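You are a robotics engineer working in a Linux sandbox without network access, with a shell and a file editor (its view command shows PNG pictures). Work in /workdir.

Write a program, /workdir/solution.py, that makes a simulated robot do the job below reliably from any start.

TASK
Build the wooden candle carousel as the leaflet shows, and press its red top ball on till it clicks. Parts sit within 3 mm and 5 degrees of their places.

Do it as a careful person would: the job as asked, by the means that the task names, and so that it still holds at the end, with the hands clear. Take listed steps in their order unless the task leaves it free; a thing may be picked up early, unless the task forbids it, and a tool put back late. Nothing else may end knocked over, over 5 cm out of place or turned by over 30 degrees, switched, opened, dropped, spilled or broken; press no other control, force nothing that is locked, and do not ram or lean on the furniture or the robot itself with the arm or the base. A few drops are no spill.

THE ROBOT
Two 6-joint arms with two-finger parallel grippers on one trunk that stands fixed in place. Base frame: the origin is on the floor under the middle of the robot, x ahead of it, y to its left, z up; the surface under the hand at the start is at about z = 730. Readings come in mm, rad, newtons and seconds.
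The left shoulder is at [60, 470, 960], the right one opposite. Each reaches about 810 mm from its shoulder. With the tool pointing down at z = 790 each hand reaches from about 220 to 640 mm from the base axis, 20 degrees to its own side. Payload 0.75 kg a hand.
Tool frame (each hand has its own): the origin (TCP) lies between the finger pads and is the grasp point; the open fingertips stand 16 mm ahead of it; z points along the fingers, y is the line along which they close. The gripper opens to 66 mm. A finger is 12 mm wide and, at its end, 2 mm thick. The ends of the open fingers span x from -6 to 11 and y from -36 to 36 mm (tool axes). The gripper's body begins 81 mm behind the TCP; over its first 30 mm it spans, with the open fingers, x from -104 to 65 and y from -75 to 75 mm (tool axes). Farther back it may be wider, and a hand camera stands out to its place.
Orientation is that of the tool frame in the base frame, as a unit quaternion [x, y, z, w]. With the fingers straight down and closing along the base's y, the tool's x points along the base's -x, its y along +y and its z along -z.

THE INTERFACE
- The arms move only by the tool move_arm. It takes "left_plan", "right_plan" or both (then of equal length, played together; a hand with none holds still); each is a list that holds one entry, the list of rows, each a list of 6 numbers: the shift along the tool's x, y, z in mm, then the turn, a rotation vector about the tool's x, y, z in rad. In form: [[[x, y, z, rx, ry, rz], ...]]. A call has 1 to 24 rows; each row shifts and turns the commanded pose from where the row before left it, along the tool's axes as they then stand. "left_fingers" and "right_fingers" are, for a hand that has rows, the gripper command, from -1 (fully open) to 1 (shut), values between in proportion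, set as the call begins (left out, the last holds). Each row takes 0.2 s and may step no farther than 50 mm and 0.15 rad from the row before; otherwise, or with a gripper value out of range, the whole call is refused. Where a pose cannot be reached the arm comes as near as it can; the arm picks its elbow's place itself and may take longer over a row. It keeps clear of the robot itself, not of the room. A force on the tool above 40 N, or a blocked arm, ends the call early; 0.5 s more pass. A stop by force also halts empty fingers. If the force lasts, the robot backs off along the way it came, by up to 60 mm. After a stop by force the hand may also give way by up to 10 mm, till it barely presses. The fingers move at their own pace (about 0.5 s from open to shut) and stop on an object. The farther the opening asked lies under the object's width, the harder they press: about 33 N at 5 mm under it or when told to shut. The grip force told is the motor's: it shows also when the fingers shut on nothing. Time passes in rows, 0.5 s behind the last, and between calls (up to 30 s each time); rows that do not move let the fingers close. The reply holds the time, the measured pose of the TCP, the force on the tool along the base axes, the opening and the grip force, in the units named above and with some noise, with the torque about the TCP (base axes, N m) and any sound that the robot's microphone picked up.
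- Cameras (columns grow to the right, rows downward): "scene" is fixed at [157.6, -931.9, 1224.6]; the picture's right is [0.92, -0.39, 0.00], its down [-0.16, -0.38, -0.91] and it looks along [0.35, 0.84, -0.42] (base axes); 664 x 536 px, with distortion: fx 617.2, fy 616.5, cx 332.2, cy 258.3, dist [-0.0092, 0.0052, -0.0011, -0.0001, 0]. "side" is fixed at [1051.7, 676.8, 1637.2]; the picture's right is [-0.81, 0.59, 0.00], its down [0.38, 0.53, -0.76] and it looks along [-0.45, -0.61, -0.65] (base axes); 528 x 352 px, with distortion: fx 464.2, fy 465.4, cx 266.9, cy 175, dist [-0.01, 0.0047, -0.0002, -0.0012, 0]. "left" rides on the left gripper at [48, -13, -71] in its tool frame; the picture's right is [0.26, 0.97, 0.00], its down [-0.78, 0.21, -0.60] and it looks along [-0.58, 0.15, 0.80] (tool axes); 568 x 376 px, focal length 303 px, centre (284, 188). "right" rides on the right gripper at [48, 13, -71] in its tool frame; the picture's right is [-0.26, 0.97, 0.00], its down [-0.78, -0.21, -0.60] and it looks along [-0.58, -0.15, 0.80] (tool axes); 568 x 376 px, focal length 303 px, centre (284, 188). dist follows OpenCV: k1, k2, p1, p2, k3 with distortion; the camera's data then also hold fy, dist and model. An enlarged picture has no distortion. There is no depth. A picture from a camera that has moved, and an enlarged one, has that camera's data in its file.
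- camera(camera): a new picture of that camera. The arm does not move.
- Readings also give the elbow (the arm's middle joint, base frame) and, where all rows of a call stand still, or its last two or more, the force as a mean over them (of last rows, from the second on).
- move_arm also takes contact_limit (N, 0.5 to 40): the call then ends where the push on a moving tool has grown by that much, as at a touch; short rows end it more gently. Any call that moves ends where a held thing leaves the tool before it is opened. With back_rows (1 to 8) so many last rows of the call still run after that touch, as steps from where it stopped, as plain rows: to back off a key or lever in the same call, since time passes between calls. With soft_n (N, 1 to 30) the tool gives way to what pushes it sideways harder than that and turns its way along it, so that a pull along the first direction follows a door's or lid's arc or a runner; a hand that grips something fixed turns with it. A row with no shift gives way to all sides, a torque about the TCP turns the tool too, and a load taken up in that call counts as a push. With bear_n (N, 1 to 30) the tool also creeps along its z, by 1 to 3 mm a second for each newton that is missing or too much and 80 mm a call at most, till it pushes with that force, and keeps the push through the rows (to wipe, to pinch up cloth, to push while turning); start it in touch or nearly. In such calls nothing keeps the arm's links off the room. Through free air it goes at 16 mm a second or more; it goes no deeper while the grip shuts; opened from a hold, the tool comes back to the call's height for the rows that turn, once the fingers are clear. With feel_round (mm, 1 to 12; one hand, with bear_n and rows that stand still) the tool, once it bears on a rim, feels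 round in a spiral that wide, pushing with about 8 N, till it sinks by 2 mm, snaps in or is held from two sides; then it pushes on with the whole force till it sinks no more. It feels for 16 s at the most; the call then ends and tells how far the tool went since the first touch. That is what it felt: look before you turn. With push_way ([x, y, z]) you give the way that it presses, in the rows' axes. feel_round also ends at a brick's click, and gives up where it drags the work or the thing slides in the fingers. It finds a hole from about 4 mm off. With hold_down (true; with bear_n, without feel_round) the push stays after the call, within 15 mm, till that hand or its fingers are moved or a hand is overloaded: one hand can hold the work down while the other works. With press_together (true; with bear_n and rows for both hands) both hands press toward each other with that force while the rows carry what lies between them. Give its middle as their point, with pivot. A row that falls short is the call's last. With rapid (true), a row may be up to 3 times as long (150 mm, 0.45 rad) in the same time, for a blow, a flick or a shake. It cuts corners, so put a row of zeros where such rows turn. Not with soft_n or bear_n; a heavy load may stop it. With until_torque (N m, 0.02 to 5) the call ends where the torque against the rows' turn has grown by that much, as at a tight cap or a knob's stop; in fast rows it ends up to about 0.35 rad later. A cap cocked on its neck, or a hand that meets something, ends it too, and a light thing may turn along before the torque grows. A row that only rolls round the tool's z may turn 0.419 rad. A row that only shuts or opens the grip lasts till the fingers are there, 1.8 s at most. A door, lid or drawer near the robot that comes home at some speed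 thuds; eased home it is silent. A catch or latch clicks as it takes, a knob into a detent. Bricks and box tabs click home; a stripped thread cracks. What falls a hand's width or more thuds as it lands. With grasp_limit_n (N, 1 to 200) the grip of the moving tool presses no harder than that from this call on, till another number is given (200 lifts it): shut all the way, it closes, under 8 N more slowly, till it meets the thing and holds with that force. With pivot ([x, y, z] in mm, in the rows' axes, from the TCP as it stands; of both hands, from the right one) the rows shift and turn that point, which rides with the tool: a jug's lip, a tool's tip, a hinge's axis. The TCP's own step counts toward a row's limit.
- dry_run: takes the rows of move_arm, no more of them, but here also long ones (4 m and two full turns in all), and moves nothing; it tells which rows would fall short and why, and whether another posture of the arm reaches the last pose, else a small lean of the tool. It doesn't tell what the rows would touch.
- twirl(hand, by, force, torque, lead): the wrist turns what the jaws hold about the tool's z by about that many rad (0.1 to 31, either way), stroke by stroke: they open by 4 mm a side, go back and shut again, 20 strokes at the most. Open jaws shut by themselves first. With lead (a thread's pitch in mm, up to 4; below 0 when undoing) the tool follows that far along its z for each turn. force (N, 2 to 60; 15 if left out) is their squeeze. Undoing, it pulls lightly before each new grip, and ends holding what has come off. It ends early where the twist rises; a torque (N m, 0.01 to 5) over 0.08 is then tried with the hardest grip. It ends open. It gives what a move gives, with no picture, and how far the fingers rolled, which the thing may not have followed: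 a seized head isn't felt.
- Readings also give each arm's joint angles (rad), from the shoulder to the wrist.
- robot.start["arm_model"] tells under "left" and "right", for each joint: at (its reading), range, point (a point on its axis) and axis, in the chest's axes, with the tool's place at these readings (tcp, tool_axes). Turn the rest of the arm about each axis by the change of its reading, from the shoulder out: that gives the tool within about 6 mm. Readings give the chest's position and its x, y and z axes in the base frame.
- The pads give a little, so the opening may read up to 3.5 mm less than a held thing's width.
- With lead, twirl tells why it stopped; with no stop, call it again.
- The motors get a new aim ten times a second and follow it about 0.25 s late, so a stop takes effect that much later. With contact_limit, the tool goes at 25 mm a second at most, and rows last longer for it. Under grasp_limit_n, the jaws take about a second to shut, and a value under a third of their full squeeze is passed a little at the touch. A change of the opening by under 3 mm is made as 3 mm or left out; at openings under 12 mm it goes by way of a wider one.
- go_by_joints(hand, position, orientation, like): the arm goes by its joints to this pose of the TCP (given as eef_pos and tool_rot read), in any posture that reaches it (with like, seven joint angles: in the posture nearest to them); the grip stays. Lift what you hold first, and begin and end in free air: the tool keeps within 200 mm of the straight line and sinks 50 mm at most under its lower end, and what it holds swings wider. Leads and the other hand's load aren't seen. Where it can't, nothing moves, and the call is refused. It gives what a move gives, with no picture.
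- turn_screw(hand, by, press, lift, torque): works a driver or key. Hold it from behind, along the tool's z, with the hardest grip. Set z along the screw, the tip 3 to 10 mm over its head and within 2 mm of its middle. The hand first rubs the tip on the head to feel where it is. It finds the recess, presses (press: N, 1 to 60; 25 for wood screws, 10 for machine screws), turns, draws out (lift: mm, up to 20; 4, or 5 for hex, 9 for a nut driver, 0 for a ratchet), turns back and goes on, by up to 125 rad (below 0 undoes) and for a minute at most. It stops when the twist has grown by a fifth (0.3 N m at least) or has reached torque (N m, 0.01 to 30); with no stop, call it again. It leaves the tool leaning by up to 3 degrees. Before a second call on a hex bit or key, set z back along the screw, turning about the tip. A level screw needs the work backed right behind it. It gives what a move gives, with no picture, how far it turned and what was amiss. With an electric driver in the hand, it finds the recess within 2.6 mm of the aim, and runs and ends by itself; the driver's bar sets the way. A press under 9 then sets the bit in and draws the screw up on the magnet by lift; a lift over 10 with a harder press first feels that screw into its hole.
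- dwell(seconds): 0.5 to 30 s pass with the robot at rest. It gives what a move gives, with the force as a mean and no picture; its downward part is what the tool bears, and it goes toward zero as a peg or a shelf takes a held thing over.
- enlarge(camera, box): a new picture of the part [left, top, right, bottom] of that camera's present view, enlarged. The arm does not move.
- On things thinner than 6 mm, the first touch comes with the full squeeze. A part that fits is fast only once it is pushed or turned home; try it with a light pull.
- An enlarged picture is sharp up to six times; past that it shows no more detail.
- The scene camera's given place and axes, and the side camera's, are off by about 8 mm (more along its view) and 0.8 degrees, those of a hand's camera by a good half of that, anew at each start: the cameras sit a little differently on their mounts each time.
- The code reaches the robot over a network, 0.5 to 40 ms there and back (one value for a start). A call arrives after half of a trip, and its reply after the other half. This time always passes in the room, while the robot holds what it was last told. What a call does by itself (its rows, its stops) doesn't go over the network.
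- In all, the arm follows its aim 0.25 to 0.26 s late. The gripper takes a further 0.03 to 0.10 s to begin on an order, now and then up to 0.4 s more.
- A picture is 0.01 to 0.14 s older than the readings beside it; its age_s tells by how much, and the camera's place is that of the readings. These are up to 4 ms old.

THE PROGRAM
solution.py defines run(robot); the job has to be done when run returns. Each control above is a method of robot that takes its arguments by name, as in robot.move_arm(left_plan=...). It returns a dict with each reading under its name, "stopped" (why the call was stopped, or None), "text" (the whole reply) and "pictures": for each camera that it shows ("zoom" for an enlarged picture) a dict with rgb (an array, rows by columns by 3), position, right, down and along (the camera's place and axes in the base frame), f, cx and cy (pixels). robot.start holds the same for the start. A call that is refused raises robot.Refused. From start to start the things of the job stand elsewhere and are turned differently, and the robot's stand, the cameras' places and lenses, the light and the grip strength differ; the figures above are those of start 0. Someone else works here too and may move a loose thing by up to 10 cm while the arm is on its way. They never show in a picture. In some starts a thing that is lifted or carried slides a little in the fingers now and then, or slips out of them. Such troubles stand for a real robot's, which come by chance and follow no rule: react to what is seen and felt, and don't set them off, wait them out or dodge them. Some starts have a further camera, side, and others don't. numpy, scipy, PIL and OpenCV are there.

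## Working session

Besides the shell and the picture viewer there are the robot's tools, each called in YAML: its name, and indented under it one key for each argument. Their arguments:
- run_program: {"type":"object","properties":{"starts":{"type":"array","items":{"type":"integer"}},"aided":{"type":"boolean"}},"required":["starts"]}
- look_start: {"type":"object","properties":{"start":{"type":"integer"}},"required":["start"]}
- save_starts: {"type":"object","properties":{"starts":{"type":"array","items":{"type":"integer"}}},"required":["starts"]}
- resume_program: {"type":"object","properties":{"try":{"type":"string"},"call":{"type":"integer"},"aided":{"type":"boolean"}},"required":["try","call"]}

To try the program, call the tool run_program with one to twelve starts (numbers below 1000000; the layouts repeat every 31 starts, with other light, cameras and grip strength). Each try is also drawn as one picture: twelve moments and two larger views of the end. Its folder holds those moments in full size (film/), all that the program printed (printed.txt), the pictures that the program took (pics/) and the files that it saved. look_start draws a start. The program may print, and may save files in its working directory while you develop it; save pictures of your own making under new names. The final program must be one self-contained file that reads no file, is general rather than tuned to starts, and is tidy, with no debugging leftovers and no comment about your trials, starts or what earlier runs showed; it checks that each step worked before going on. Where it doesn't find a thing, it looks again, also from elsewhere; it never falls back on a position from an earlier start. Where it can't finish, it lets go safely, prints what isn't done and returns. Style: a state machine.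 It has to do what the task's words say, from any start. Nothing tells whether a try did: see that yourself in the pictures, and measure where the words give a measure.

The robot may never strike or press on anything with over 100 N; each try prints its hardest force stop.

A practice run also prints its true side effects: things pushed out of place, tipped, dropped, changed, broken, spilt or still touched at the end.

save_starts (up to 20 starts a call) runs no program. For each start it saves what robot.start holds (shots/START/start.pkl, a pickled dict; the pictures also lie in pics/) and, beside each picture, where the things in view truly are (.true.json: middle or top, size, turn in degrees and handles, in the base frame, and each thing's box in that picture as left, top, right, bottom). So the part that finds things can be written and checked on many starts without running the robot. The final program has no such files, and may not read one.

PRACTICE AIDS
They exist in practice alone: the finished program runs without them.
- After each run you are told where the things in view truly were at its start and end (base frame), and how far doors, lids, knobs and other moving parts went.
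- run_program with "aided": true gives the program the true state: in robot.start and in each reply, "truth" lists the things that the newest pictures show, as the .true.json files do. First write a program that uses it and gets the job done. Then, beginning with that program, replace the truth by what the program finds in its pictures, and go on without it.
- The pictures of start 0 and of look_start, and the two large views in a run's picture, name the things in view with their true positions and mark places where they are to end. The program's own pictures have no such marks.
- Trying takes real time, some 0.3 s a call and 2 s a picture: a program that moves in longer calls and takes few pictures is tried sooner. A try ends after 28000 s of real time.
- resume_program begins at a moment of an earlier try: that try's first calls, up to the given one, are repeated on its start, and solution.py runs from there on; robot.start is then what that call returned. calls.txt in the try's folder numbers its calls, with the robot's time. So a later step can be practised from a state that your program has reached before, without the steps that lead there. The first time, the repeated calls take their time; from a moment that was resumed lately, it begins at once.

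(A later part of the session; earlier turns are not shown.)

```bash
cd /workdir && cat dev/j_skill.py dev/h_search.py
```

```text
# ---------------------------------------------------------------- looking closely

SWINGS = [(0, 0.25), (0.4, 0), (0, 0.5), (0.9, 0), (1.5, 0)]       # of a held part: between the pads, and about its own x


class Look:
    """Pictures of a part and a spot by it from the fixed cameras and some hands, and what they tell."""

    def __init__(self, room, arms, part, spot):
        self.room, self.part, self.bodies = room, part, room.bodies()
        before_look(room, arms, part, spot)  #dev
        self.others = [body for body in self.bodies if body is not part and all(body is not arm.held for arm in room.arms)]
        radius = part.shape.radius + np.linalg.norm(part.middle - spot) / 3 + 25
        self.views, self.cameras = room.fixed_views((2 * part.middle + spot) / 3, radius, apply(part.T, part.shape.skin[::5]), [part])
        self.wide, self.hands = list(self.views), {arm: arm.camera() for arm in arms}
        for arm in sorted(arms, key=lambda arm: arm.held is not part):
            prior = self.hands[arm]
            wide = room.shoot(prior.body)
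            locate(wide, self.others + [part] * (arm.held is not part), prior, self.bodies)
            if arm.held is part:
                part.T = prior.body.T @ inv(arm.mount) @ arm.grip
            self.views += [wide] + [room.shoot(prior.body, spot, 45)] * bool(room.framed(prior.body, spot))
            self.wide.append(wide)
            self.cameras.append(prior)

    def fit(self, *priors):
        """Fits the part within the first of its priors that serves, and all else with it; tells whether it is there."""
        room, part, best = self.room, self.part, (-1, None, None)
        rotors = [rotor for rotor in room.built("turntable") + room.built("hub") if rotor is not part]
        for rotor in rotors:
            rocked, before = room.leeway(rotor, 0.06, 0.15, part), rotor.T
            share, length = agreement(self.views, rocked.group, self.bodies)
            if share < 0.8:
                hunt(self.wide, rocked.group, rocked, self.bodies, 1600)
                refine(self.views, rocked.group, [rocked], self.bodies, (10, 5))
                if (agreement(self.views, rocked.group, self.bodies)[0] - share) * length < 40:
                    rocked.put(before)
        for prior in priors:
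            hunt(self.wide, prior.group, prior, self.bodies, 1600)
            refine(self.views, prior.group, [prior], self.bodies, (10, 5))
            best = max(best, (agreement(self.views, prior.group, self.bodies)[0], part.T, prior), key=first)
            if best[0] > SURE:
                break
        prior = best[2]
        prior.put(best[1])
        work = [Prior(room.base, FLAT, 0.015 * UPRIGHT, riders=[rider for rider in room.fast_on(room.base) if rider is not part])]
        work += [room.leeway(rotor, 0.01, 0.06, part) for rotor in rotors]
        refine(self.views, self.others + [part], self.cameras + work + [prior], self.bodies, (8, 4, 3))
        looked(self)  #dev
        if agreement(self.views, [part], self.bodies)[0] < FOUND:
            return False
        if self.belied([room.base]):
            raise Setback("the base is no longer where it was")
        for arm, camera in self.hands.items():
            own = [view for view in self.wide if view.camera is camera.body]
            if agreement(own, self.others + [part], self.bodies)[0] > FOUND:
                arm.sighted(camera)
            if arm.held is part:
                arm.hold.T = inv(part.T) @ arm.tool
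        return True

    def fit_held(self, arm):
        """Finds the part where it now lies between the fingers, also if it has slid or swung there."""
        part, before = self.part, self.part.T
        tool = before @ arm.hold.T
        pad, axes = apply(tool, arm.hold.pad), tool[:3, :3]
        priors = [Prior(part, [2, 1.5, 2], [0.025, 0.06, 0.025], pad, axes)]
        for swung, rolled in [(0, 0)] + [(side * a, side * b) for a, b in SWINGS for side in (-1, 1)]:
            part.T = nudged(before, np.r_[0, 0, 0, swung * axes[:, 1] + rolled * before[:3, 0]], pad)
            priors.append(Prior(part, [7, 2, 7], [0.06, 0.2, 0.06], pad, axes))
        part.T = before
        if not self.fit(*priors):
            raise Setback(f"the {part.name} is not in the {arm.hand} hand as it should be")

    def right_way_up(self, arm):
        right_way_up(self.views, self.part, self.bodies)
        arm.hold.T = inv(self.part.T) @ arm.tool

    def raised(self, tray, spot):
        """Whether a tray has been drawn up from the table at a spot. If it has only slid, that is noted."""
        before, group = tray.T, [tray] + self.room.lying_on(tray)
        flat = agreement(self.wide, group, self.bodies)[0]
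        if flat > 0.78 or abs(apply(inv(before), spot))[:2].max() > 150:
            return False
        prior = Prior(tray, [2, 2, 1], [0.035, 0.035, 0.01], tray.p + 130 * unit((tray.p - spot) * FLAT), riders=group[1:])
        hunt(self.wide, group, prior, self.bodies, 2400)
        refine(self.wide, group, [prior], self.bodies, (10, 5))
        step = step_between(before, tray.T, spot) * (agreement(self.wide, group, self.bodies)[0] > flat + 0.08)
        note("raised?", flat, agreement(self.wide, group, self.bodies)[0], step[:3].round(1))  #dev
        prior.put(nudged(before, step * [1, 1, 0, 0, 0, 1], spot))
        return step[2] > 3.5

    def belied(self, bodies):
        """Those of the bodies that the pictures should show well, and do not."""
        found = [(body, *agreement(self.wide, [body], self.bodies)) for body in bodies]
        return [body for body, share, length in found if share < GONE and length > body.shape.radius * 2 + 100]


def watch(room, arm, spot, points, tools):
    """Takes a hand to where its camera sees the points by a spot, clear of the other at work. Tells if it could."""
    worker = room.other(arm)
    busy = np.vstack([np.c_[worker.points(q, OPEN / 2), RADII] for q in worker.solve(np.array(tools))])
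    q, eyes, cost = room.viewpoints(arm, spot + 8 * Z, [150, 200, 270], [10, 25, 40, 55])
    camera = Body(arm.hand, None, arm.tool @ arm.mount)
    if angle_between(spot - camera.p, camera.T[:3, :3] @ SIGHT) < 0.2:
        q, eyes, cost = np.vstack([q, arm.q]), np.vstack([eyes, camera.p]), np.r_[cost, -0.5]
    across = unit((eyes - spot)[:, :2]) @ unit(((tools[0] @ worker.mount)[:3, 3] - spot)[:2])
    cost += np.linalg.norm(eyes - spot, axis=1) / 200 + 0.6 * across ** 2 + 0.15 * abs(q - arm.q).max(1)
    order = np.argsort(cost)[:400]
    space = Space(room, arm)
    space.spheres = busy[np.isfinite(busy).all(1)]
    order = order[space.clearance(q[order], arm.width) > 18]
    bodies = [body for body in room.bodies() if body is not worker.held]
    seen = {}
    for k in order:
        eye = tuple(eyes[k].round())
        if eye not in seen:
            seen[eye] = room.in_sight(eyes[k], points, busy[:len(RADII)], bodies)
        cost[k] += 4 * (1 - seen[eye])
    for k in order[np.argsort(cost[order])][:5]:
        try:
            if np.any(q[k] != arm.q):
                room.travel(arm, q[k])
            return True
        except Blocked:
            continue
    return False


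# ---------------------------------------------------------------- handling

def approach(room, hold):
    """Brings the open fingers round a part that lies, sits or is held out, steering by the cameras."""
    arm, part, other = hold.arm, hold.part, room.other(hold.arm)
    passed = other.held is part
    room.bodies()
    room.travel(arm, arm.solve(hold.tool @ pose(-STAND_OFF * Z)), hold.opened, alone=not passed)
    look = Look(room, [arm, other] if passed else [arm], part, apply(hold.tool, hold.pad))
    if passed:
        look.fit_held(other)
    elif not look.fit(Prior(part, 1.5, 0.02), Prior(part, [5, 5, 2], 0.08)):
        raise Setback(f"the {part.name} is no longer where it was")
    pad = apply(hold.tool, hold.pad)
    arm.reach(hold.tool @ pose(-18 * Z), pad - 18 * hold.tool[:3, 2], 2.5)
    arm.reach(hold.tool, pad, 1.2)
    note("at grasp", miss(arm.tool, hold.tool, pad))  #dev


def grasp(room, hold):
    approach(room, hold)
    hold.arm.fingers(0, 4)
    note("width", hold.arm.width, "of", hold.width)  #dev
    if not hold.width - 5 < hold.arm.width < hold.width + 2.5:
        let_go(room, hold)
        raise Setback(f"the {hold.arm.hand} hand missed the {hold.part.name}")


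def let_go(room, hold):
    """Opens a hand and draws it back from a part."""
    arm = hold.arm
    room.bodies()
    arm.hold = None
    arm.fingers(hold.opened, 3)
    arm.glide(arm.tool @ pose(-STAND_OFF * Z), 8.0)


def lift(room, hold):
    """Raises a grasped part out of where it lay, and sees that it has come alone and how it hangs in the hand.

    A vane is rocked on the way out, as its peg binds in the rack when it is drawn the least bit askew."""
    arm, part, start = hold.arm, hold.part, hold.arm.tool
    arm.hold, part.place = hold, None
    spot, share, racked = part.p, np.linspace(0, 1, 25)[1:], part.name == "vane" and part.up[2] > 0.99
    if racked:
        rocking = np.c_[1.8 * np.sin(8 * np.pi * share), 0.8 * np.minimum(2 * share, 1), 1.2 * np.sin(6 * np.pi * share)] * DEG
        arm.follow(arm.solve(nudged(start, np.c_[np.outer(15 * share, Z), rocking @ part.T[:3, :3].T], spot - 5 * Z)), 0.9, False)
    else:
        arm.glide(shifted(start, 15 * Z), 4.0)
    look = Look(room, [arm], part, part.middle + 15 * Z)
    stuck, expected = any(look.raised(room.furniture[tray], spot) for tray in TRAYS), part.p
    if not stuck:
        look.fit_held(arm)
    if stuck or racked and part.p[2] < expected[2] - 5:
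        arm.glide(start, 4.0, free=False)
        let_go(room, hold)
        raise Setback(f"the {part.name} sticks in its holder")
    look.right_way_up(arm)
    arm.glide(shifted(arm.tool, (LIFT - 15) * Z), 10.0)


def hand_over(room, hold, posture, onward):
    """Passes a part from one hand to the other."""
    room.travel(hold.arm, posture, alone=True)
    grasp(room, onward)
    onward.arm.hold = onward
    let_go(room, hold)
    look = Look(room, room.arms, hold.part, hold.part.middle)
    look.fit_held(onward.arm)
    look.right_way_up(onward.arm)


def lay_down(room, hold):
    """Lays a held part on a tray."""
    arm, part, tool = hold.arm, hold.part, best_lay(room, hold)
    room.travel(arm, arm.solve(shifted(tool, LIFT * Z)), alone=True)
    room.bodies()
    with suppress(Setback):
        Look(room, [arm], part, part.middle).fit(Prior(part, 2, 0.05))
    tool = shifted(arm.tool, (room.floor(part.middle[None])[0] + 1.5 - apply(part.T, part.shape.skin)[:, 2].min()) * Z)
    arm.glide(tool, 4.0, free=False)
    let_go(room, hold)


def turn_rotor(room, rotor, angle, hold):
    """Turns the turntable or the hub. A vane is only cradled, so that the hand cannot lift it from its slot."""
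    arm, sweep = hold.arm, angle
    if hold.part.name == "vane":
        approach(room, hold)
        arm.fingers(hold.width + 2.5, 3)
        sweep += np.sign(angle) * 1.25 / np.linalg.norm((apply(arm.tool, hold.pad) - rotor.p)[:2])
    else:
        grasp(room, hold)
    steps = np.outer(np.linspace(0, sweep, 25)[1:], np.r_[0, 0, 0, Z])
    arm.follow(arm.solve(nudged(arm.tool, steps, rotor.p)), 6.0)
    room.spin(rotor, angle)
    let_go(room, hold)
    if not Look(room, [arm], rotor, rotor.middle).fit(room.leeway(rotor, 0.03, 0.1), room.leeway(rotor, 0.03, 0.35)):
        raise Setback(f"the {rotor.name} is not turned as it should be")
    note("EV turned", angle / DEG, [room.askew(r) / DEG for r in room.built("turntable") + room.built("hub")])  #dev


def press_ball(room, ball):
    """Presses on the ball from above, ever harder, till it clicks."""
    arm, rest = best_press(room, ball)
    room.travel(arm, arm.solve(shifted(rest @ pose(-25 * Z), 15 * Z)), PARTED, alone=True)
    before = ball.middle
    if not Look(room, [arm], ball, ball.middle).fit(Prior(ball, 1.5, 0.04)):
        raise Setback("the ball is no longer where it was")
    rest, top = shifted(rest, ball.middle - before), apply(ball.T, 31 * Z)
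    arm.reach(shifted(rest, 8 * Z), top + 8 * Z, 2.0)
    arm.reach(shifted(rest, 2.5 * Z), top + 2.5 * Z, 1.0)
    for force in (3, 7, 11, 15, 19, 23, 27, 31):
        if not room.clicked and np.linalg.norm(apply(arm.tool @ inv(rest), top) - top) < 6:
            arm.push(-force * Z, top)
            note("press", force, miss(arm.tool, rest, top))  #dev
    arm.glide(shifted(arm.tool, 25 * Z), 6.0)
    if not room.clicked:
        raise Setback("the ball does not click")


FEET = {"frame": polar(SOCKET_RING, THIRDS), "vane": np.array([[-5.0, 0, -11], [5, 0, -11]])}     # what has to find a hole
PUSHES = {"tree": [], "vane": [2, 4], "ball": [2, 4]}                                           # what it is given where it sticks (N)


class Fitting:
    """Builds the part in a hand into a place, with the other hand looking on."""

    def __init__(self, room, arm, place, turned):
        self.room, self.arm, self.place, self.turned = room, arm, place, turned
        self.hold, self.part, self.eyes = arm.hold, arm.held, [arm]
        self.feet = FEET.get(place.kind, np.zeros((1, 3)))
        self.pushes = list(PUSHES.get(place.kind, [3, 6, 12, 22]))
        self.enough = 2.5 if place.kind in ("tree", "ball") else 1.0       # from this height it drops home

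    def target(self, height):
        """The part's pose at a height over its place, upright even while what bears it rocks."""
        seat = self.room.seat(self.place) @ pose(height * Z) @ self.turned
        return pose(seat[:3, 3], swing(seat[:3, 2], Z) @ seat[:3, :3])

    def tool(self, height):
        return self.target(height) @ self.hold.T

    def foot(self, height):
        return apply(self.target(height), self.feet.mean(0))

    def misses(self):
        self.room.bodies()
        return apply(inv(self.room.seat(self.place) @ self.turned) @ self.part.T, self.feet) - self.feet

    @property
    def aside(self):
        return np.linalg.norm(self.misses()[:, :2], axis=1).max()

    @property
    def height(self):
        return self.misses()[:, 2].mean()

    @property
    def home(self):
        return self.height < self.enough and self.aside < 2

    def look(self):
        Look(self.room, self.eyes, self.part, self.foot(self.place.gates[-1])).fit_held(self.arm)
        note("  seen", miss(self.part.T, self.target(self.height), self.foot(self.height)), self.aside, self.height, "host tilt", angle_between(self.room.seat(self.place)[:3, 2], Z) / DEG)  #dev

    def step(self, height, free):
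        self.arm.edge(self.tool(height), self.foot(height), free)
        note("  step", height, self.aside, self.height)  #dev

    def arrive(self):
        room, arm, top = self.room, self.arm, self.place.depth + HOVER
        room.travel(arm, arm.solve(self.tool(top)), alone=True)
        mouth = self.foot(self.place.gates[-1])
        points = mouth + np.vstack([polar(7, SIXTHS, z) for z in (2, 10, 20)])
        tools = [self.tool(self.place.depth), self.tool(top), self.tool(0), self.tool(0) @ pose(-STAND_OFF * Z)]
        if watch(room, room.other(arm), mouth, points, tools):
            self.eyes = room.arms
        room.sounds.clear()

    def thread(self, gate):
        """Brings the part in line just over a gate; if it was seen close to that, goes on through."""
        near = self.height < gate + 7 and self.aside < 2
        for _ in range(6):
            if self.height > gate + 5.5:
                self.step(max(self.height - 8, gate + 3), True)
        for _ in range(4):
            if self.aside > 0.7:
                self.step(np.clip(self.height, gate + 2, gate + 4), self.height > gate + 1)
        for _ in range(3):
            if near and self.aside < 1.3 and self.height > gate - 3:
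                self.step(min(self.height - 2.5, gate - 3.5), False)

    def sink(self):
        """Lowers the threaded part, and pushes it where it sticks."""
        stalls = 0
        while stalls < 2 and self.height > self.enough and self.aside < 2.5:
            before = self.height
            self.step(max(before - 4, self.enough - 2), False)
            stalls += self.height > before - 0.7
        if self.pushes and not self.home and (stalls == 2 or self.height <= self.enough):
            note("push", self.pushes[0])  #dev
            self.arm.push(-self.pushes.pop(0) * Z, self.foot(self.height))

    def run(self):
        self.arrive()
        for _ in range(16):
            self.look()
            gates = [gate for gate in self.place.gates if gate < self.height + 2.5]
            if self.home:
                return
            if gates or self.aside > 2.5:
                self.thread(max(gates, default=self.place.gates[-1]))
            else:
                self.sink()
        raise Setback(f"the {self.part.name} does not go in")

    def leave(self):
        """Lets go, and checks that the part sits and that the rest has stayed."""
        room, part = self.room, self.part
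        let_go(room, self.hold)
        part.place = self.place
        look = Look(room, self.eyes, part, part.p)
        there = look.fit(Prior(part, 1.5, 0.04), Prior(part, 4, 0.15))
        note("built", miss(inv(room.seat(self.place) @ self.turned) @ part.T, np.eye(4), np.zeros(3)), there)  #dev
        if not there or not room.sits(part, self.place):
            raise Setback(f"the {part.name} does not sit in its place")
        for other in look.belied(room.riders(room.base)):
            raise Setback(f"a {other.name} is no longer where it was")


# ---------------------------------------------------------------- finding the parts

def stood(x, y, z, angle=0.0):
    return pose((x, y, z), axis_turn(2, angle))


# The holders on the trays, the larger of two like-coloured kinds first.
HOLDERS = {
    "turntable": ("stand tray", [stood(90, -75, 9, 60 * DEG)]),
    "post": ("stand tray", [stood(-45, y, 9.4) for y in (80, 0, -80)]),
    "frame": ("stand tray", [stood(62, 52, 16)]),
    "vane": ("rack tray", [stood(x, 105, 24.6, -90 * DEG) for x in range(-115, 116, 46)]),
    "tree": ("rack tray", [stood(45, -100, 8), stood(45, -45, 8), stood(105, -72, 8)]),
    "hub": ("rack tray", [stood(-95, -72, 8, 30 * DEG)]),
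    "candle": ("stand tray", [stood(-110, y, 8) for y in (80, 0, -80)]),
    "ball": ("rack tray", [stood(-20, -72, 8)]),
}
# A part's telling paint, the spot that shows it, the turns that repeat its shape, and where down is as it may lie.
LOOKS = {
    "turntable": (WHITE, (0, 0, 16), 3, [(0, 0, -1), (0.4, 0, -1), (1, 0, 0.22)]),
    "post": (PALE, (0, 0, 72), 0, [(1, 0, 0)]),
    "frame": (PALE, (0, 0, 6), 3, [(0, 0, -1), (0, 0, 1)]),
    "vane": (PALE, (68, 0, 5), 1, [(0, -0.2, 1), (0.15, 0.45, -0.9), (0.1, 0, -1), (0, 0.9, -0.4), (0, -1, 0.3)]),
    "tree": (GREEN, (0, 0, 28), 0, [(0, 0, -1), (1, 0, -0.6), (1, 0, 0.1)]),
    "hub": (RED, (0, 0, 11), 6, [(0, 0, -1), (0, 0, 1)]),
    "candle": (RED, (0, 0, 33), 0, [(0, 0, -1), (1, 0, 0)]),
    "ball": (RED, (0, 0, 18), 0, [(0, 0, -1), (1, 0, -0.2)]),
}


def lying(room, kind, point):
    """For each way in which a part may lie, its poses with its spot at a point, or as near over it as can be."""
    _, spot, repeats, downs = LOOKS[kind]
    poses = []
    for down in downs:
        level = repeats != 1 and down[0] == 0
        headings = np.arange(0, 360 / (repeats or 360) if level else 360, 20) * DEG
        lowest = room.floor(point[None])[0] + ((SHAPES[kind].skin - spot) @ unit(down)).max()
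        at = np.r_[point[:2], max(lowest, point[2] - 5)]
        poses.append(pose(at, axis_turn(2, headings) @ swing(unit(down), -Z)) @ pose(-np.array(spot)))
    return poses


def right_way_up(views, part, others):
    """A vane looks the same either way up but for its peg: turns it over if the pictures show the peg on the other side."""
    if part.name == "vane" and not part.place:
        ways = []
        for part.T in (part.T, part.T @ nudged(np.eye(4), np.r_[0, 0, 0, np.pi * X], 4.75 * Z)):
            share, length = agreement(views, [part], others)
            ways.append(((share - GONE) * length, part.T))
        part.T = max(ways, key=first)[1]


class Search:
    """Looks in a set of views for the parts whose places are not known."""

    def __init__(self, room, views):
        self.room, self.views = room, views

    def missing(self):
        return [kind for kind, (_, holders) in HOLDERS.items()
                for _ in range(len(holders) - sum(part.name == kind for part in self.room.parts))]

    def check_holders(self):
        for kind, (tray, holders) in HOLDERS.items():
            for holder in holders:
                if kind in self.missing():
                    _, fit, part = self.try_poses(kind, [[self.room.furniture[tray].T @ holder]], 1.5, 0.02)
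                    if fit > FOUND:
                        self.room.parts.append(part)

    def review(self):
        """Follows the known parts that have stirred, and forgets those that are gone from where they were."""
        room = self.room
        for rotor in room.built("turntable") + room.built("hub"):
            prior = room.leeway(rotor, 0.03, 0.4)
            views = self.best_views(rotor, room.bodies())
            if agreement(views, prior.group, room.bodies())[0] < SURE:
                hunt(views, prior.group, prior, room.bodies())
        room.adjust(self.views)
        for part in list(room.parts):
            near = self.near(part)
            views = self.best_views(part, near)
            right_way_up(views, part, near)
            if part.place and not room.sits(part, part.place):
                fits = [(agreement(views, [part], near)[0] - 0.05, part.T)]
                part.T = room.seated(part)
                refine(views, [part], [Prior(part, 0.5, 0.03, part.p)], near, (4, 3))
                part.T = max(fits + [(agreement(views, [part], near)[0], part.T)], key=first)[1]
            share, length = agreement(views, [part], near)
            note("   review", part.name, share, length)  #dev
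            if length > 150 and share < SURE and self.settle(part, views, near, 3, 0.1)[0] < FOUND:
                room.parts.remove(part)

    def run(self):
        """Adds what it finds to the room, and returns the kinds that are still missing."""
        self.check_holders()
        for kind in self.missing():
            found = []
            for spot in self.spots(kind):
                worth, fit, part = self.try_poses(kind, lying(self.room, kind, spot), [6, 6, 4], 0.14)
                found += [(worth, part)] * int(fit > FOUND)
                if fit > SURE:
                    break
            if found:
                self.room.parts.append(max(found, key=first)[1])
        return self.missing()

    def near(self, part):
        return [body for body in self.room.bodies() if np.linalg.norm(body.middle - part.middle) < body.shape.radius + 200]

    def spots(self, kind):
        """The likeliest points over the table at which the views show a kind's paint and no known thing."""
        paint = LOOKS[kind][0]
        axes = np.arange(160, 860, 4.0), np.arange(-680, 560, 4.0), TABLE + np.arange(6, 60, 8.0)
        points = np.column_stack(grid(*axes))
        shown, seen = np.zeros((2, len(self.views), len(points)), np.float32)
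        for k, view in enumerate(self.views):
            row, col, seen[k] = view.cell(*view.project(points))
            shown[k] = view.paint(paint)[row, col] * seen[k]
        some = np.flatnonzero(shown.sum(0) > np.maximum(0.25 * seen.sum(0), 1.2))
        shown, seen = shown[:, some], seen[:, some] > 0
        for body in self.room.bodies():
            back = inv(body.T)
            local = apply(back, points[some])
            alike = (WOOD if paint == PALE else paint) in body.shape.edges[:, 14]
            for k, view in enumerate(self.views):
                eye, ray = apply(back, view.camera.p), local[seen[k]]
                seen[k, seen[k]] = ~body.shape.hides(eye, ray + alike * 300 * unit(ray - eye), 1.5)
        score = np.zeros(len(points))
        score[some] = ((shown * seen).sum(0) / (seen.sum(0) + 1.5)) ** 3
        score = cv2.GaussianBlur(score.reshape([len(axis) for axis in axes]), (0, 0), 2.0).ravel()
        chosen = []
        while score.max() > 0.02 and len(chosen) < 4:
            chosen.append(points[np.argmax(score)])
            score[np.linalg.norm(points - chosen[-1], axis=1) < 25] = 0
        return chosen

    def try_poses(self, kind, ways, shift, tilt):
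        """Fits a new part from the poses of each way of lying, and returns the best: its worth, agreement and body."""
        room, part = self.room, Body(kind, SHAPES[kind], ways[0][0])
        near = self.near(part)
        views, fits = self.best_views(part, near), []
        for poses in ways:
            ranked = []
            for part.T in poses:
                prior = Prior(part, shift, tilt, apply(part.T, LOOKS[kind][1]))
                ranked.append((hunt(views[:4], [part], prior, near, 240), part.T))
            for _, part.T in sorted(ranked, key=first, reverse=True)[:2]:
                fit, length = self.settle(part, views, near, np.multiply(shift, 0.5), tilt)
                fits.append(((fit - 0.35) * length, fit * min(length / 150, 1), part.T))
        worth, fit, part.T = max(fits, key=first)
        clash = any(body.shape.inside(apply(inv(body.T) @ part.T, part.shape.skin), 0.3).any(1).mean() > 0.3
                    for body in near if body in room.parts)
        return worth, fit * (not clash), part

    def best_views(self, part, near):
        """The sharpest view of a part from each camera that sees it, the best first."""
        best = {}
        for view in self.views:
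            if view.covers(part):
                worth = Contour(view, part, near).span.sum()
                if worth > best.get(view.camera, (None, 30))[1]:
                    best[view.camera] = view, worth
        return [view for view, _ in sorted(best.values(), key=lambda entry: -entry[1])][:6]

    @staticmethod
    def settle(part, views, near, shift, tilt):
        """Fits a part closely, also in its other turns about its axis, and tells how well it agrees."""
        repeats = LOOKS[part.name][2]
        hunt(views, [part], Prior(part, shift, tilt * 0.7), near, 600)
        refine(views, [part], [Prior(part, shift, tilt)], near, (5, 3))
        right_way_up(views, part, near)
        if repeats > 1:
            start, fits = part.T, []
            for angle in np.arange(0, 360 / repeats, 8) * DEG:
                part.T = start @ spin(angle)
                fits.append((agreement(views, [part], near)[0], angle))
            part.T = start @ spin(max(fits)[1])
            refine(views, [part], [Prior(part, 1, 0.05)], near, (5, 3))
        return agreement(views, [part], near)
```

```bash
cd /workdir && cat dev/g_room.py dev/c_parts.py dev/f_space.py
```

```text
# ---------------------------------------------------------------- the room

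FINGERS = {side: finger_shape(side) for side in (-1, 1)}
FURNITURE = {"stand tray": (-20, -252, 0), "rack tray": (-20, 252, 0), "leaflet": (172, 191, 0)}   # beside the base
TRAYS = ("stand tray", "rack tray")
SIGHT = unit([0, -0.27, 1])          # the direction in a hand's camera that the fingers leave free
FLAT = np.array([1, 1, 1e-3])        # spreads of a thing that stands on the table: shifts, and turns
UPRIGHT = np.array([1e-4, 1e-4, 1])
ROTORS = {"turntable": 120 * DEG, "hub": 60 * DEG}      # what spins, and the turn that repeats it


class Room:
    """What is known of the things and the cameras, and the looking that keeps it up to date."""

    def __init__(self, robot):
        self.robot, self.sounds = robot, []
        self.arms = [Arm(robot, hand, self.sounds) for hand in HANDS]
        self.lenses = robot.start["pictures"]
        self.fixed = [Body(name, None, picture_pose(picture)) for name, picture in self.lenses.items() if name not in HANDS]
        self.base, self.furniture, self.parts = None, {}, []

    @property
    def clicked(self):
        """Whether the ball was heard to click on, and not to pop off since."""
        return bool(self.sounds) and self.sounds[-1] != "pop"

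    def other(self, arm):
        return self.arms[1 - self.arms.index(arm)]

    def bodies(self):
        """Everything known, with what is held placed by its hand."""
        for arm in self.arms:
            if arm.held is not None:
                arm.held.T = arm.tool @ arm.grip
        return [self.base, *self.furniture.values(), *self.parts]

    def built(self, kind):
        """The built-in things of a kind."""
        return [self.base] if kind == "base" else [part for part in self.parts if part.name == kind and part.place]

    def riders(self, host):
        """The built-in parts that move with a thing."""
        direct = [part for part in self.parts if part.place and part.place.host == host.name]
        return direct + [rider for part in direct for rider in self.riders(part)]

    def fast_on(self, host):
        """The built-in parts that cannot turn apart from a thing."""
        return [part for part in self.parts if part.place and part.place.host == host.name and part.name not in ROTORS]

    def lying_on(self, tray):
        """The loose parts on a tray."""
        return [part for part in self.parts if not part.place and all(part is not arm.held for arm in self.arms)
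                and np.all(abs(apply(inv(tray.T), part.middle))[:2] < [150, 130])]

    def spin(self, rotor, angle):
        """Notes that a rotor has turned."""
        Prior(rotor, 0, 0, riders=self.riders(rotor)).put(nudged(rotor.T, np.r_[0, 0, 0, angle * Z], rotor.p))

    def askew(self, rotor):
        """How far a rotor is turned from how the leaflet shows it."""
        return wrap(heading(inv(self.base.T) @ rotor.T) - ROTORS[rotor.name] / 2, ROTORS[rotor.name])

    def seat(self, place):
        """The pose of a part in this place."""
        return self.built(place.host)[0].T @ place.T

    def seated(self, part):
        """The pose of a built-in part if it sat true in its place, turned as it is."""
        seat = self.seat(part.place)
        return seat @ spin(heading(inv(seat) @ part.T))

    def leeway(self, rotor, rocking, turning, without=None):
        """How far a rotor may have stirred on its seat, with what sits fast on it. The frame holds the turntable upright."""
        steadied = rotor.name == "turntable" and self.built("frame")
        rocking = 0.003 if steadied else rocking
        prior = Prior(rotor, 0.5 + 10 * rocking, [rocking, rocking, turning], rotor.p, riders=[p for p in self.fast_on(rotor) if p is not without])
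        prior.T = self.seated(rotor) if steadied else pose(self.seat(rotor.place)[:3, 3], rotor.T[:3, :3])
        return prior

    def sits(self, part, place):
        """Whether a part sits in a place. A vane droops in its slot, and the hub rocks under the vanes."""
        local = inv(self.seat(place)) @ part.T
        lean = {"vane": 7.5, "hub": 5.5}.get(part.name, 4.0) * DEG
        return np.linalg.norm(local[:3, 3]) < 2.6 and angle_between(local[:3, 2], Z) < lean

    def floor(self, points, margin=0.0):
        """The height of the table or the tray under each point."""
        height = np.full(len(points), TABLE)
        for name in TRAYS:
            local = abs(apply(inv(self.furniture[name].T), points))
            height[np.maximum(local[:, 0] - 150, local[:, 1] - 130) < margin + 1] += TRAY_TOP
        height[np.linalg.norm((points - self.base.p)[:, :2], axis=1) < 90] += BASE_TOP
        return height

    def travel(self, arm, goal, width=None, without=(), alone=False):
        """Takes an arm to a posture by a free way. If it is to be alone there, the other arm makes room."""
        other, opening = self.other(arm), max(arm.width, width or 0)
        if not np.all(np.isfinite(goal)):
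            raise Blocked(f"the {arm.hand} arm cannot reach there")
        if alone and (cdist(arm.points(goal, OPEN), other.points(other.q, OPEN)) - RADII - RADII[:, None]).min() < 45:
            self.travel(other, REST)
        arm.touch_up = np.eye(4)
        try:
            path = Space(self, arm, without).route(goal, opening)
        except Blocked:
            if not alone:
                raise
            self.travel(other, REST)
            path = Space(self, arm, without).route(goal, opening, 6.0)
        arm.follow(path, 44.0 if arm.held is None else 32.0, **({} if width is None else arm.opening(width)))

    def come_clear(self, arm):
        """Frees a hand that has stopped close to something: an empty one opens and backs off, a full one rises."""
        if arm.hold is None and Space(self, arm).clearance(arm.q, arm.width) < 4:
            arm.fingers(min(arm.width + 12, OPEN), 3)
            arm.glide(arm.tool @ pose(-30 * Z), 8.0)
        for _ in range(3):
            if arm.hold and Space(self, arm).clearance(arm.q, arm.width, apply(arm.grip, arm.held.shape.skin)) < 3:
                arm.glide(shifted(arm.tool, 20 * Z), 5.0)

    # ---- pictures

    def shoot(self, camera, middle=None, radius=None):
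        """A view from a camera: all that it sees, or enlarged round a point."""
        lens = self.lenses[camera.name]
        at = half = np.array(lens["rgb"].shape[1::-1]) / 2
        if middle is not None:
            local = apply(inv(camera.T), middle)
            whole, half = 2 * half, half * np.clip(lens["f"] * radius / local[2] / half[1], 1 / 6, 1)
            at = np.clip([lens["cx"], lens["cy"]] + lens["f"] * local[:2] / local[2], half, whole - half)
        box = np.r_[at - half, at + half].round().astype(int).tolist()
        picture = self.robot.enlarge(camera=camera.name, box=box)["pictures"]["zoom"]
        return View(picture, camera, np.vstack([arm.spheres() for arm in self.arms]))

    def framed(self, camera, point):
        lens, local = self.lenses[camera.name], apply(inv(camera.T), point)
        return np.all(abs(lens["f"] * local[:2]) < np.multiply([lens["cx"], lens["cy"]], local[2]))

    def in_sight(self, eye, points, spheres, bodies):
        """The share of the points that no sphere and no body hides from an eye."""
        rays, to = points - eye, spheres[:, :3] - eye
        along = np.clip(rays @ to.T / np.sum(rays ** 2, 1)[:, None], 0, 1)
        apart = np.linalg.norm(along[..., None] * rays[:, None] - to, axis=2) - spheres[:, 3]
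        hidden = (apart[:, np.linalg.norm(to, axis=1) > 25] < 1).any(1)
        for body in bodies:
            back = inv(body.T)
            hidden |= body.shape.hides(apply(back, eye), apply(back, points), 1.0)
        return 1 - hidden.mean()

    def fixed_views(self, middle, radius, points, without=()):
        """Enlarged views, and priors, from those fixed cameras that can see enough of the points."""
        spheres = np.vstack([arm.spheres() for arm in self.arms])
        bodies = [b for b in self.bodies() if b not in without]
        views, priors = [], []
        for fixed in self.fixed:
            if self.framed(fixed, middle) and self.in_sight(fixed.p, points, spheres, bodies) > 0.4:
                camera = Body(fixed.name, None, fixed.T)
                views.append(self.shoot(camera, middle, radius))
                priors.append(Prior(camera, 0.4, 0.002, self.base.p))
        return views, priors

    def viewpoints(self, arm, target, distances, elevations):
        """Postures in which the arm's camera looks at a target; with the eye's place and the strain of each."""
        distance, elevation, azimuth, roll = grid(distances, np.multiply(elevations, DEG), np.arange(24) * 15 * DEG, np.arange(8) * 45 * DEG)
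        eyes = target + polar(distance * np.cos(elevation), azimuth, distance * np.sin(elevation))
        R = axis_turn(2, azimuth) @ axis_turn(1, -np.pi / 2 - elevation) @ axis_turn(2, roll) @ swing(SIGHT, Z)
        q = arm.solve(pose(eyes, R) @ inv(arm.mount))
        strain = arm.strain(q)
        keep = np.isfinite(strain)
        return q[keep], eyes[keep], strain[keep]

    # ---- getting to know the room

    def find_mount(self, arm):
        """Finds where a hand's camera sits, from the outlines of the fingers."""
        camera = Body(arm.hand, None, arm.mount)
        prior = Prior(camera, 4.5, 0.008)
        for width in (OPEN, 24, OPEN):
            if abs(arm.width - width) > 2:
                arm.fingers(width, 3)
            view = View(self.robot.camera(camera=arm.hand)["pictures"][arm.hand], camera)
            fingers = [Body("finger", shape, pose(side * arm.width / 2 * Y)) for side, shape in FINGERS.items()]
            if camera.spread is None:
                hunt([view], fingers, prior, fingers, 3000)
            refine([view], fingers, [prior], fingers, (10, 6, 3))
            prior = Prior(camera, 0, 0)
            prior.root = np.linalg.cholesky(camera.spread * 2)
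        arm.mount = camera.T
        return agreement([view], fingers, fingers)[0]

    def find_base(self, camera):
        """Finds the base, the trays and the leaflet with a fixed camera, and tells how well they agree."""
        guess = np.array([480, -70, TABLE])
        self.base = Body("base", SHAPES["base"], pose(guess))
        self.furniture = {name: Body(name, SHAPES[name], pose(guess + at)) for name, at in FURNITURE.items()}
        bodies, given = self.bodies(), camera.T.copy()
        wide = self.shoot(camera)
        hunt([wide], bodies, Prior(camera, [70, 90, 4], [0.005, 0.005, 0.04], guess), draws=8000)
        hunt([wide], [self.base], Prior(camera, [10, 10, 2], [0.003, 0.003, 0.03], guess))
        fit = self.place_camera(camera)
        step, about = step_between(camera.T, given, camera.p) * [1, 1, 0, 0, 0, 1], camera.p
        for body in [camera] + bodies:
            body.T = nudged(body.T, step, about)
        return fit

    def place_camera(self, camera):
        """Fits a fixed camera to the base, and tells how well it agrees."""
        close, bodies = self.shoot(camera, self.base.middle, 125), self.bodies()
        for shift, tilt in (([12, 12, 45], 0.016), ([2, 2, 25], 0.016)):
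            prior = Prior(camera, shift, tilt, self.base.p, camera.T[:3, :3])
            hunt([close], [self.base], prior, bodies, 4000)
            refine([close], [self.base], [prior], bodies, (10, 5, 3))
        return agreement([close], [self.base], bodies)[0]

    def follow(self, body, riders, enough):
        """Finds the base or a tray again, with what it bears, if too few of their edges show where they were."""
        views, bodies = [self.shoot(camera, body.middle, 260) for camera in self.fixed], self.bodies()
        group, before = [body, *riders], body.T
        best = (agreement(views, group, bodies)[0] + 0.05, before)
        for angle in np.array([0, -25, 25, -50, 50]) * DEG:
            if best[0] < enough:
                Prior(body, 0, 0, riders=riders).put(before @ spin(angle))
                for shift, tilt in ((55, 0.12), (6, 0.05)):
                    prior = Prior(body, shift * FLAT, tilt * UPRIGHT, riders=riders)
                    hunt(views, group, prior, bodies, 4000)
                refine(views, group, [prior], bodies)
                best = max(best, (agreement(views, group, bodies)[0], body.T), key=first)
        Prior(body, 0, 0, riders=riders).put(best[1])
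        note("follow", body.name, best[0], miss(body.T, before, body.p))  #dev

    def follow_base(self):
        self.follow(self.base, self.riders(self.base), SURE)

    def fixed_survey(self):
        """Views of the whole table from the fixed cameras."""
        return [self.shoot(camera, apply(self.base.T, [20, y, 40]), 210) for camera in self.fixed for y in (-260, 0, 260)]

    def place_furniture(self, views):
        bodies = self.bodies()
        for body in self.furniture.values():
            hunt(views, [body], Prior(body, 9 * FLAT, 0.025 * UPRIGHT), bodies)
        self.adjust(views)

    def adjust(self, views):
        """Fits the cameras of the views, the furniture and the loose parts together."""
        bodies = self.bodies()
        priors = [Prior(camera, 3, 0.006, self.base.p) for camera in dict.fromkeys(view.camera for view in views)]
        priors += [Prior(body, 4, 0.015) if name == "leaflet" else Prior(body, 4 * FLAT, 0.015 * UPRIGHT)
                   for name, body in self.furniture.items()]
        refine(views, bodies, priors + [Prior(part, 1.5, 0.03) for part in self.parts], bodies, (6, 3, 3))

    def overlook(self, arm, target):
        """Takes a hand high over a place, in a new posture, and returns its views from there."""
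        q, eyes, cost = self.viewpoints(arm, target, [300, 380], [50, 65, 80])
        cost += (eyes[:, 2] < 1020) * 10 + 0.1 * abs(q - arm.q).max(1)
        for earlier in arm.outlooks:
            cost += 1.5 * np.exp(-np.sum(((q - earlier) / [0.5, 1, 1, 0.7, 1, 1.5]) ** 2, 1))
        space = Space(self, arm)
        for k in np.argsort(cost)[:200]:
            if arm.points(q[k], OPEN)[:, 2].min() > 945 and space.clearance(q[k], OPEN) > 15:
                self.travel(arm, q[k], OPEN)
                break
        arm.outlooks.append(arm.q)
        prior, bodies = arm.camera(), self.bodies()
        views = [self.shoot(prior.body), self.shoot(prior.body, target, 140)]
        hunt(views[:1], bodies, prior, bodies, 4000)
        refine(views, bodies, [prior], bodies, (8, 5, 3, 3))
        if agreement(views[:1], bodies, bodies)[0] < 0.4:
            return []
        arm.sighted(prior)
        return views


# ---------------------------------------------------------------- the things (mm)
# Each part's frame has z up as it is built in, with the origin at its foot; a
# vane's origin is where its peg meets its stem, with x toward the blade.

THIRDS = np.arange(3) * 120 * DEG
SIXTHS = np.arange(6) * 60 * DEG
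TABLE, TRAY_TOP, BASE_TOP = 730.0, 8.0, 16.0
SOCKET_RING, CUP_RING, PEG_RING, SLOT_RING = 58.0, 75.0, 26.0, 17.85


def arc(r, z, radius, start, stop, n=4):
    return [(r + radius * np.cos(a), z + radius * np.sin(a)) for a in np.linspace(start, stop, n + 1) * DEG]


def mirrored(points, axis):
    """The points together with their images in the plane across an axis."""
    return np.vstack([points, np.multiply(points, 1 - 2 * axis)])


def base_shape():
    shape = Shape().lathe([(0, 0)] + arc(88.6, 6.4, 6.4, -90, -22.5, 3) + [(95, 6.4, ANY)]
                          + arc(88.4, 9.4, 6.6, 0, 90) + [(0, 16)], WOOD, sides=200)
    shape.lathe([(13, 16), (11.9, 16), (11.9, 28), (4.4, 28), (3.2, 26.8), (3.2, 23)], BRASS)
    for a in THIRDS:
        shape.lathe([(11, 16, ANY), (9.95, 16), (9.95, 28), (5.15, 28), (4.2, 27, ANY), (4.2, 23)], WOOD, polar(SOCKET_RING, a))
        shape.lathe([(11.8, 16), (14.45, 17.8), (9.75, 17.8), (9.75, 29), (8.35, 29), (7.3, 28), (7.3, 24)], BRASS,
                    polar(CUP_RING, a + np.pi))
    return shape.done()


def turntable_shape():
    shape = Shape().lathe([(0, 0), (2, 0), (3, 1), (3, 10.2)], ANY, sides=24)
    shape.lathe([(0, 10.2)] + arc(38.4, 11.7, 1.5, -90, 0, 3) + arc(38.4, 16.3, 1.5, 0, 90, 3) + [(0, 17.8)], WHITE, sides=120)
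    shape.lathe([(5, 17.8), (5, 153.8), (2.8, 153.8, ANY), (2.8, 179.5, ANY), (1.8, 180.5, ANY), (0, 180.5)], WOOD,
                sides=32, crease=60 * DEG)
    for a in THIRDS:
        shape.lathe([(2.95, 17.8), (2.95, 24), (2, 25), (0, 25)], WOOD, polar(PEG_RING, a), sides=24, crease=60 * DEG)
    return shape.done()


def tree_shape():
    tiers = [(10, 11.1), (11, 11.7), (7.65, 23.5), (10.1, 23.55), (5.45, 34.5), (8.2, 34.55), (3.3, 45.5), (5.4, 45.55), (0, 59)]
    return Shape().lathe([(0, 0, ANY), (7.8, 0, ANY), (7.8, 11.1)] + tiers, GREEN).done()


def post_shape():
    lower = [(0, 0), (3, 0), (4, 1), (4, 9.55), (7.05, 9.55), (7.05, 14.5), (7.05, 17.5), (7.05, 21.9),
             (5.1, 24.9), (6.8, 29.1), (5.1, 33.2), (6.4, 51.8), (7.15, 70.5)]
    profile = lower + [(r, 144 - z) for r, z in lower[::-1]]
    for band in (5, 12, 19):
        profile[band] += (ANY,)
    return Shape().lathe(profile, WOOD, sides=32, crease=60 * DEG).done()


def frame_shape():
    shape = Shape().lathe([(7.15, 0), (16, 0), (16, 10), (7.15, 10), (6, 9)], WOOD, sides=60)
    for a in THIRDS:
        shape.lathe([(5.65, 0), (12, 0), (12, 10), (5.65, 10), (4.5, 9)], WOOD, polar(SOCKET_RING, a), sides=60)
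        shape.bar((9, -7.9, 0), (51, 7.9, 10), 0.5, WOOD, spin(a))
        shape.patch(apply(spin(a), [(19, -2, 10), (43, -2, 10), (43, 2, 10), (19, 2, 10)]), Z, ANY, WOOD)
    level = shape.edges[:, :3] * [1, 1, 0] + 5 * Z
    holes = np.array([0 * Z] + [polar(SOCKET_RING, a) for a in THIRDS]) + 5 * Z
    by_hole = np.linalg.norm(level[:, None] - holes, axis=2).min(1) < 7.4
    shape.edges = shape.edges[~shape.inside(level, -0.7).any(1) | by_hole | (shape.edges[:, 14] == ANY)]
    return shape.done()


def candle_shape():
    return Shape().lathe([(0, 0), (6, 0), (6.95, 1), (6.95, 61.8), (2, 69.8), (0, 69.8)], RED, crease=60 * DEG).done()


def hub_shape():
    shape = Shape().lathe([(0, 0), (26, 0), (27, 1), (27, 17), (26, 18), (2.9, 18, BLACK), (2.9, 13)], RED, sides=100, crease=60 * DEG)
    for a in SIXTHS:
        shape.patch(apply(spin(a), [(12.65, -3.2, 18), (23.05, -3.2, 18), (23.05, 3.2, 18), (12.65, 3.2, 18)]), Z, ANY, RED)
    return shape.done()


def vane_shape():
    shape = Shape().bar((-5, -6.1, 0), (40.3, 6.1, 9.4), 0.5, WOOD).bar((-5, -3, -11.35), (5, 3, 1), 0.5, WOOD)
    outline = [(x, y, 1.1) for x, y in [(34.6, 7.95)] + arc(90.4, 11.2, 8.1, 0, 100, 5)]
    return shape.solid(apply(pose(4.8 * Z, turn(27 * DEG * X)), mirrored(mirrored(outline, Y), Z)), WOOD).done()


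def ball_shape():
    return Shape().lathe([(0, 0), (7.05, 0), (7.05, 13.1)] + arc(0, 21.4, 10.9, -45, 90, 15), RED, crease=60 * DEG).done()


def tray_shape():
    shape = Shape().bar((-150, -130, 0), (150, 130, TRAY_TOP), 1.0, ANY, pitch=2.0)
    shape.skin = shape.skin[:0]                        # clearance takes a tray's board as a raised floor
    return shape


def stand_tray_shape():
    """The tray in which the candles, the posts and the turntable stand, beside the frame's rails."""
    shape = tray_shape()
    for at in [(x, y) for x in (-110, -45) for y in (-80, 0, 80)]:
        shape.lathe([(10, 8), (10, 18.5), (0, 18.5)], ANY, at, sides=24)
    shape.lathe([(14, 8), (14, 19), (0, 19)], ANY, (90, -75), sides=24)
    for x in (40, 100):
        shape.bar((x - 3, -16, 8), (x + 3, 120, 16), 0.3, ANY)
    return shape.done()


def rack_tray_shape():
    """The tray with the rack for the vanes and the pegs for the trees."""
    shape = tray_shape()
    shape.bar((-138, 95, 8), (138, 113, 24), 0.3, ANY).bar((-138, 26, 8), (138, 32, 20), 0.3, ANY)
    for at in [(45, -100), (45, -45), (105, -72)]:
        shape.lathe([(2.5, 8), (2.5, 12.5), (0, 12.5)], ANY, at, sides=12)
    return shape.done()


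def leaflet_shape():
    return Shape().bar((0, -213, -3), (300, 213, 0), 0.3, WHITE, pose(2 * Z, turn(-61.5 * DEG * Y)), pitch=2.5).done()


SHAPES = {"base": base_shape(), "turntable": turntable_shape(), "tree": tree_shape(), "post": post_shape(),
          "frame": frame_shape(), "candle": candle_shape(), "hub": hub_shape(), "vane": vane_shape(),
          "ball": ball_shape(), "stand tray": stand_tray_shape(), "rack tray": rack_tray_shape(),
          "leaflet": leaflet_shape()}


# ---------------------------------------------------------------- free space

REST = np.array([0.0, -0.55, 1.65, 0.0, 1.5, 0.0])
ROBOT_STAND = np.column_stack(grid(np.arange(0, 161, 20), np.arange(-600, 601, 20), [790, 835]))
# Far from the fingertips the hand's place is less sure, so a gap there counts for less.
SURENESS = 1 / (1 + np.r_[np.linalg.norm(HAND_SPHERES[:, :3] - TIP * Z, axis=1), [250] * (len(RADII) - len(HAND_SPHERES))] / 100)


class Space:
    """The room as it stands, for one arm to move in."""

    def __init__(self, room, arm, without=(), mind_other_arm=True):
        self.room, self.arm = room, arm
        other = room.other(arm)
        bodies = [b for b in room.bodies() if b is not arm.held and b not in without]
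        self.cloud = cKDTree(np.vstack([apply(b.T, b.shape.skin) for b in bodies] + [ROBOT_STAND]))
        self.spheres = other.spheres() if mind_other_arm else np.c_[other.points(REST, OPEN), RADII]

    def gaps(self, points, radii):
        """How far spheres lie from the things, the table and the other arm."""
        flat, radii = points.reshape(-1, 3), np.broadcast_to(radii, points.shape[:-1]).ravel()
        gap = np.minimum(self.cloud.query(flat, distance_upper_bound=90)[0], flat[:, 2] + 1 - self.room.floor(flat, radii))
        near = cdist(flat, self.spheres[-16:, :3]).min(1) < 260
        if near.any():
            gap[near] = np.minimum(gap[near], (cdist(flat[near], self.spheres[:, :3]) - self.spheres[:, 3]).min(1))
        return (gap - radii).reshape(points.shape[:-1])

    def clearance(self, q, width, load=None):
        """The least gap (mm) round the arm, and round the points of a load in its tool's frame, in each posture."""
        points = self.arm.points(q, width)
        gap = (self.gaps(points, RADII) * SURENESS).min(-1)
        bracket, forearm = points[..., len(HAND_SPHERES) - 14:len(HAND_SPHERES) - 4, None, :], points[..., None, -9:-5, :]
        gap = np.minimum(gap, np.linalg.norm(bracket - forearm, axis=-1).min((-1, -2)) - 48)
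        if load is not None:
            gap = np.minimum(gap, self.gaps(apply(self.arm.touch_up @ self.arm.model(q, self.arm.errors), load), 2.0).min(-1))
        return gap

    def route(self, goal, width, margin=12.0):
        """Postures that lead from the arm's present one to the goal with room to spare."""
        arm = self.arm
        load = None if arm.held is None else apply(arm.grip, arm.held.shape.skin[::4])
        nodes = [arm.q, goal, REST]
        for q in (arm.q, goal, (arm.q + goal) / 2):
            T = arm.model(q, arm.errors)
            nodes += [q + lift * np.array([0, -1, bend, 0, 0, 0]) for lift in (0.15, 0.35, 0.6) for bend in (0, 1)]
            nodes += [arm.solve(shifted(T, d)) for d in (50 * Z, 110 * Z, -60 * T[:3, 2], 60 * (Z - T[:3, 2]))]
        nodes = np.array(nodes[:2] + [q for q in nodes[2:] if np.isfinite(arm.strain(q))])
        gaps = self.clearance(nodes, width, load)
        keep = (gaps > margin) | (np.arange(len(nodes)) < 2)
        nodes, needs = nodes[keep], np.minimum(gaps[keep] - 1.0, margin)
        places = arm.model(nodes, arm.errors)[:, :3, 3]
        lengths = np.maximum(cdist(places, places), 300 * cdist(nodes, nodes, "chebyshev")) + 25
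        clear = set()
        while True:
            total, previous = dijkstra(lengths, indices=0, return_predecessors=True)
            if np.isinf(total[1]):
                raise Blocked(f"no free way for the {arm.hand} arm")
            chain_back = [1]
            while chain_back[-1]:
                chain_back.append(previous[chain_back[-1]])
            for a, b in zip(chain_back[1:], chain_back):
                share = np.linspace(0, 1, int(lengths[a, b] / 10))
                need = np.minimum(np.minimum(needs[a] + 0.1 * share * lengths[a, b], needs[b] + 0.1 * (1 - share) * lengths[a, b]), margin)
                if (a, b) not in clear and np.any(self.clearance(nodes[a] + np.outer(share, nodes[b] - nodes[a]), width, load) < need):
                    lengths[a, b] = lengths[b, a] = np.inf
                    break
                clear.add((a, b))
            else:
                stops = nodes[chain_back[::-1]]
                return np.vstack([np.linspace(a, b, 12)[1:] for a, b in zip(stops, stops[1:])])
```

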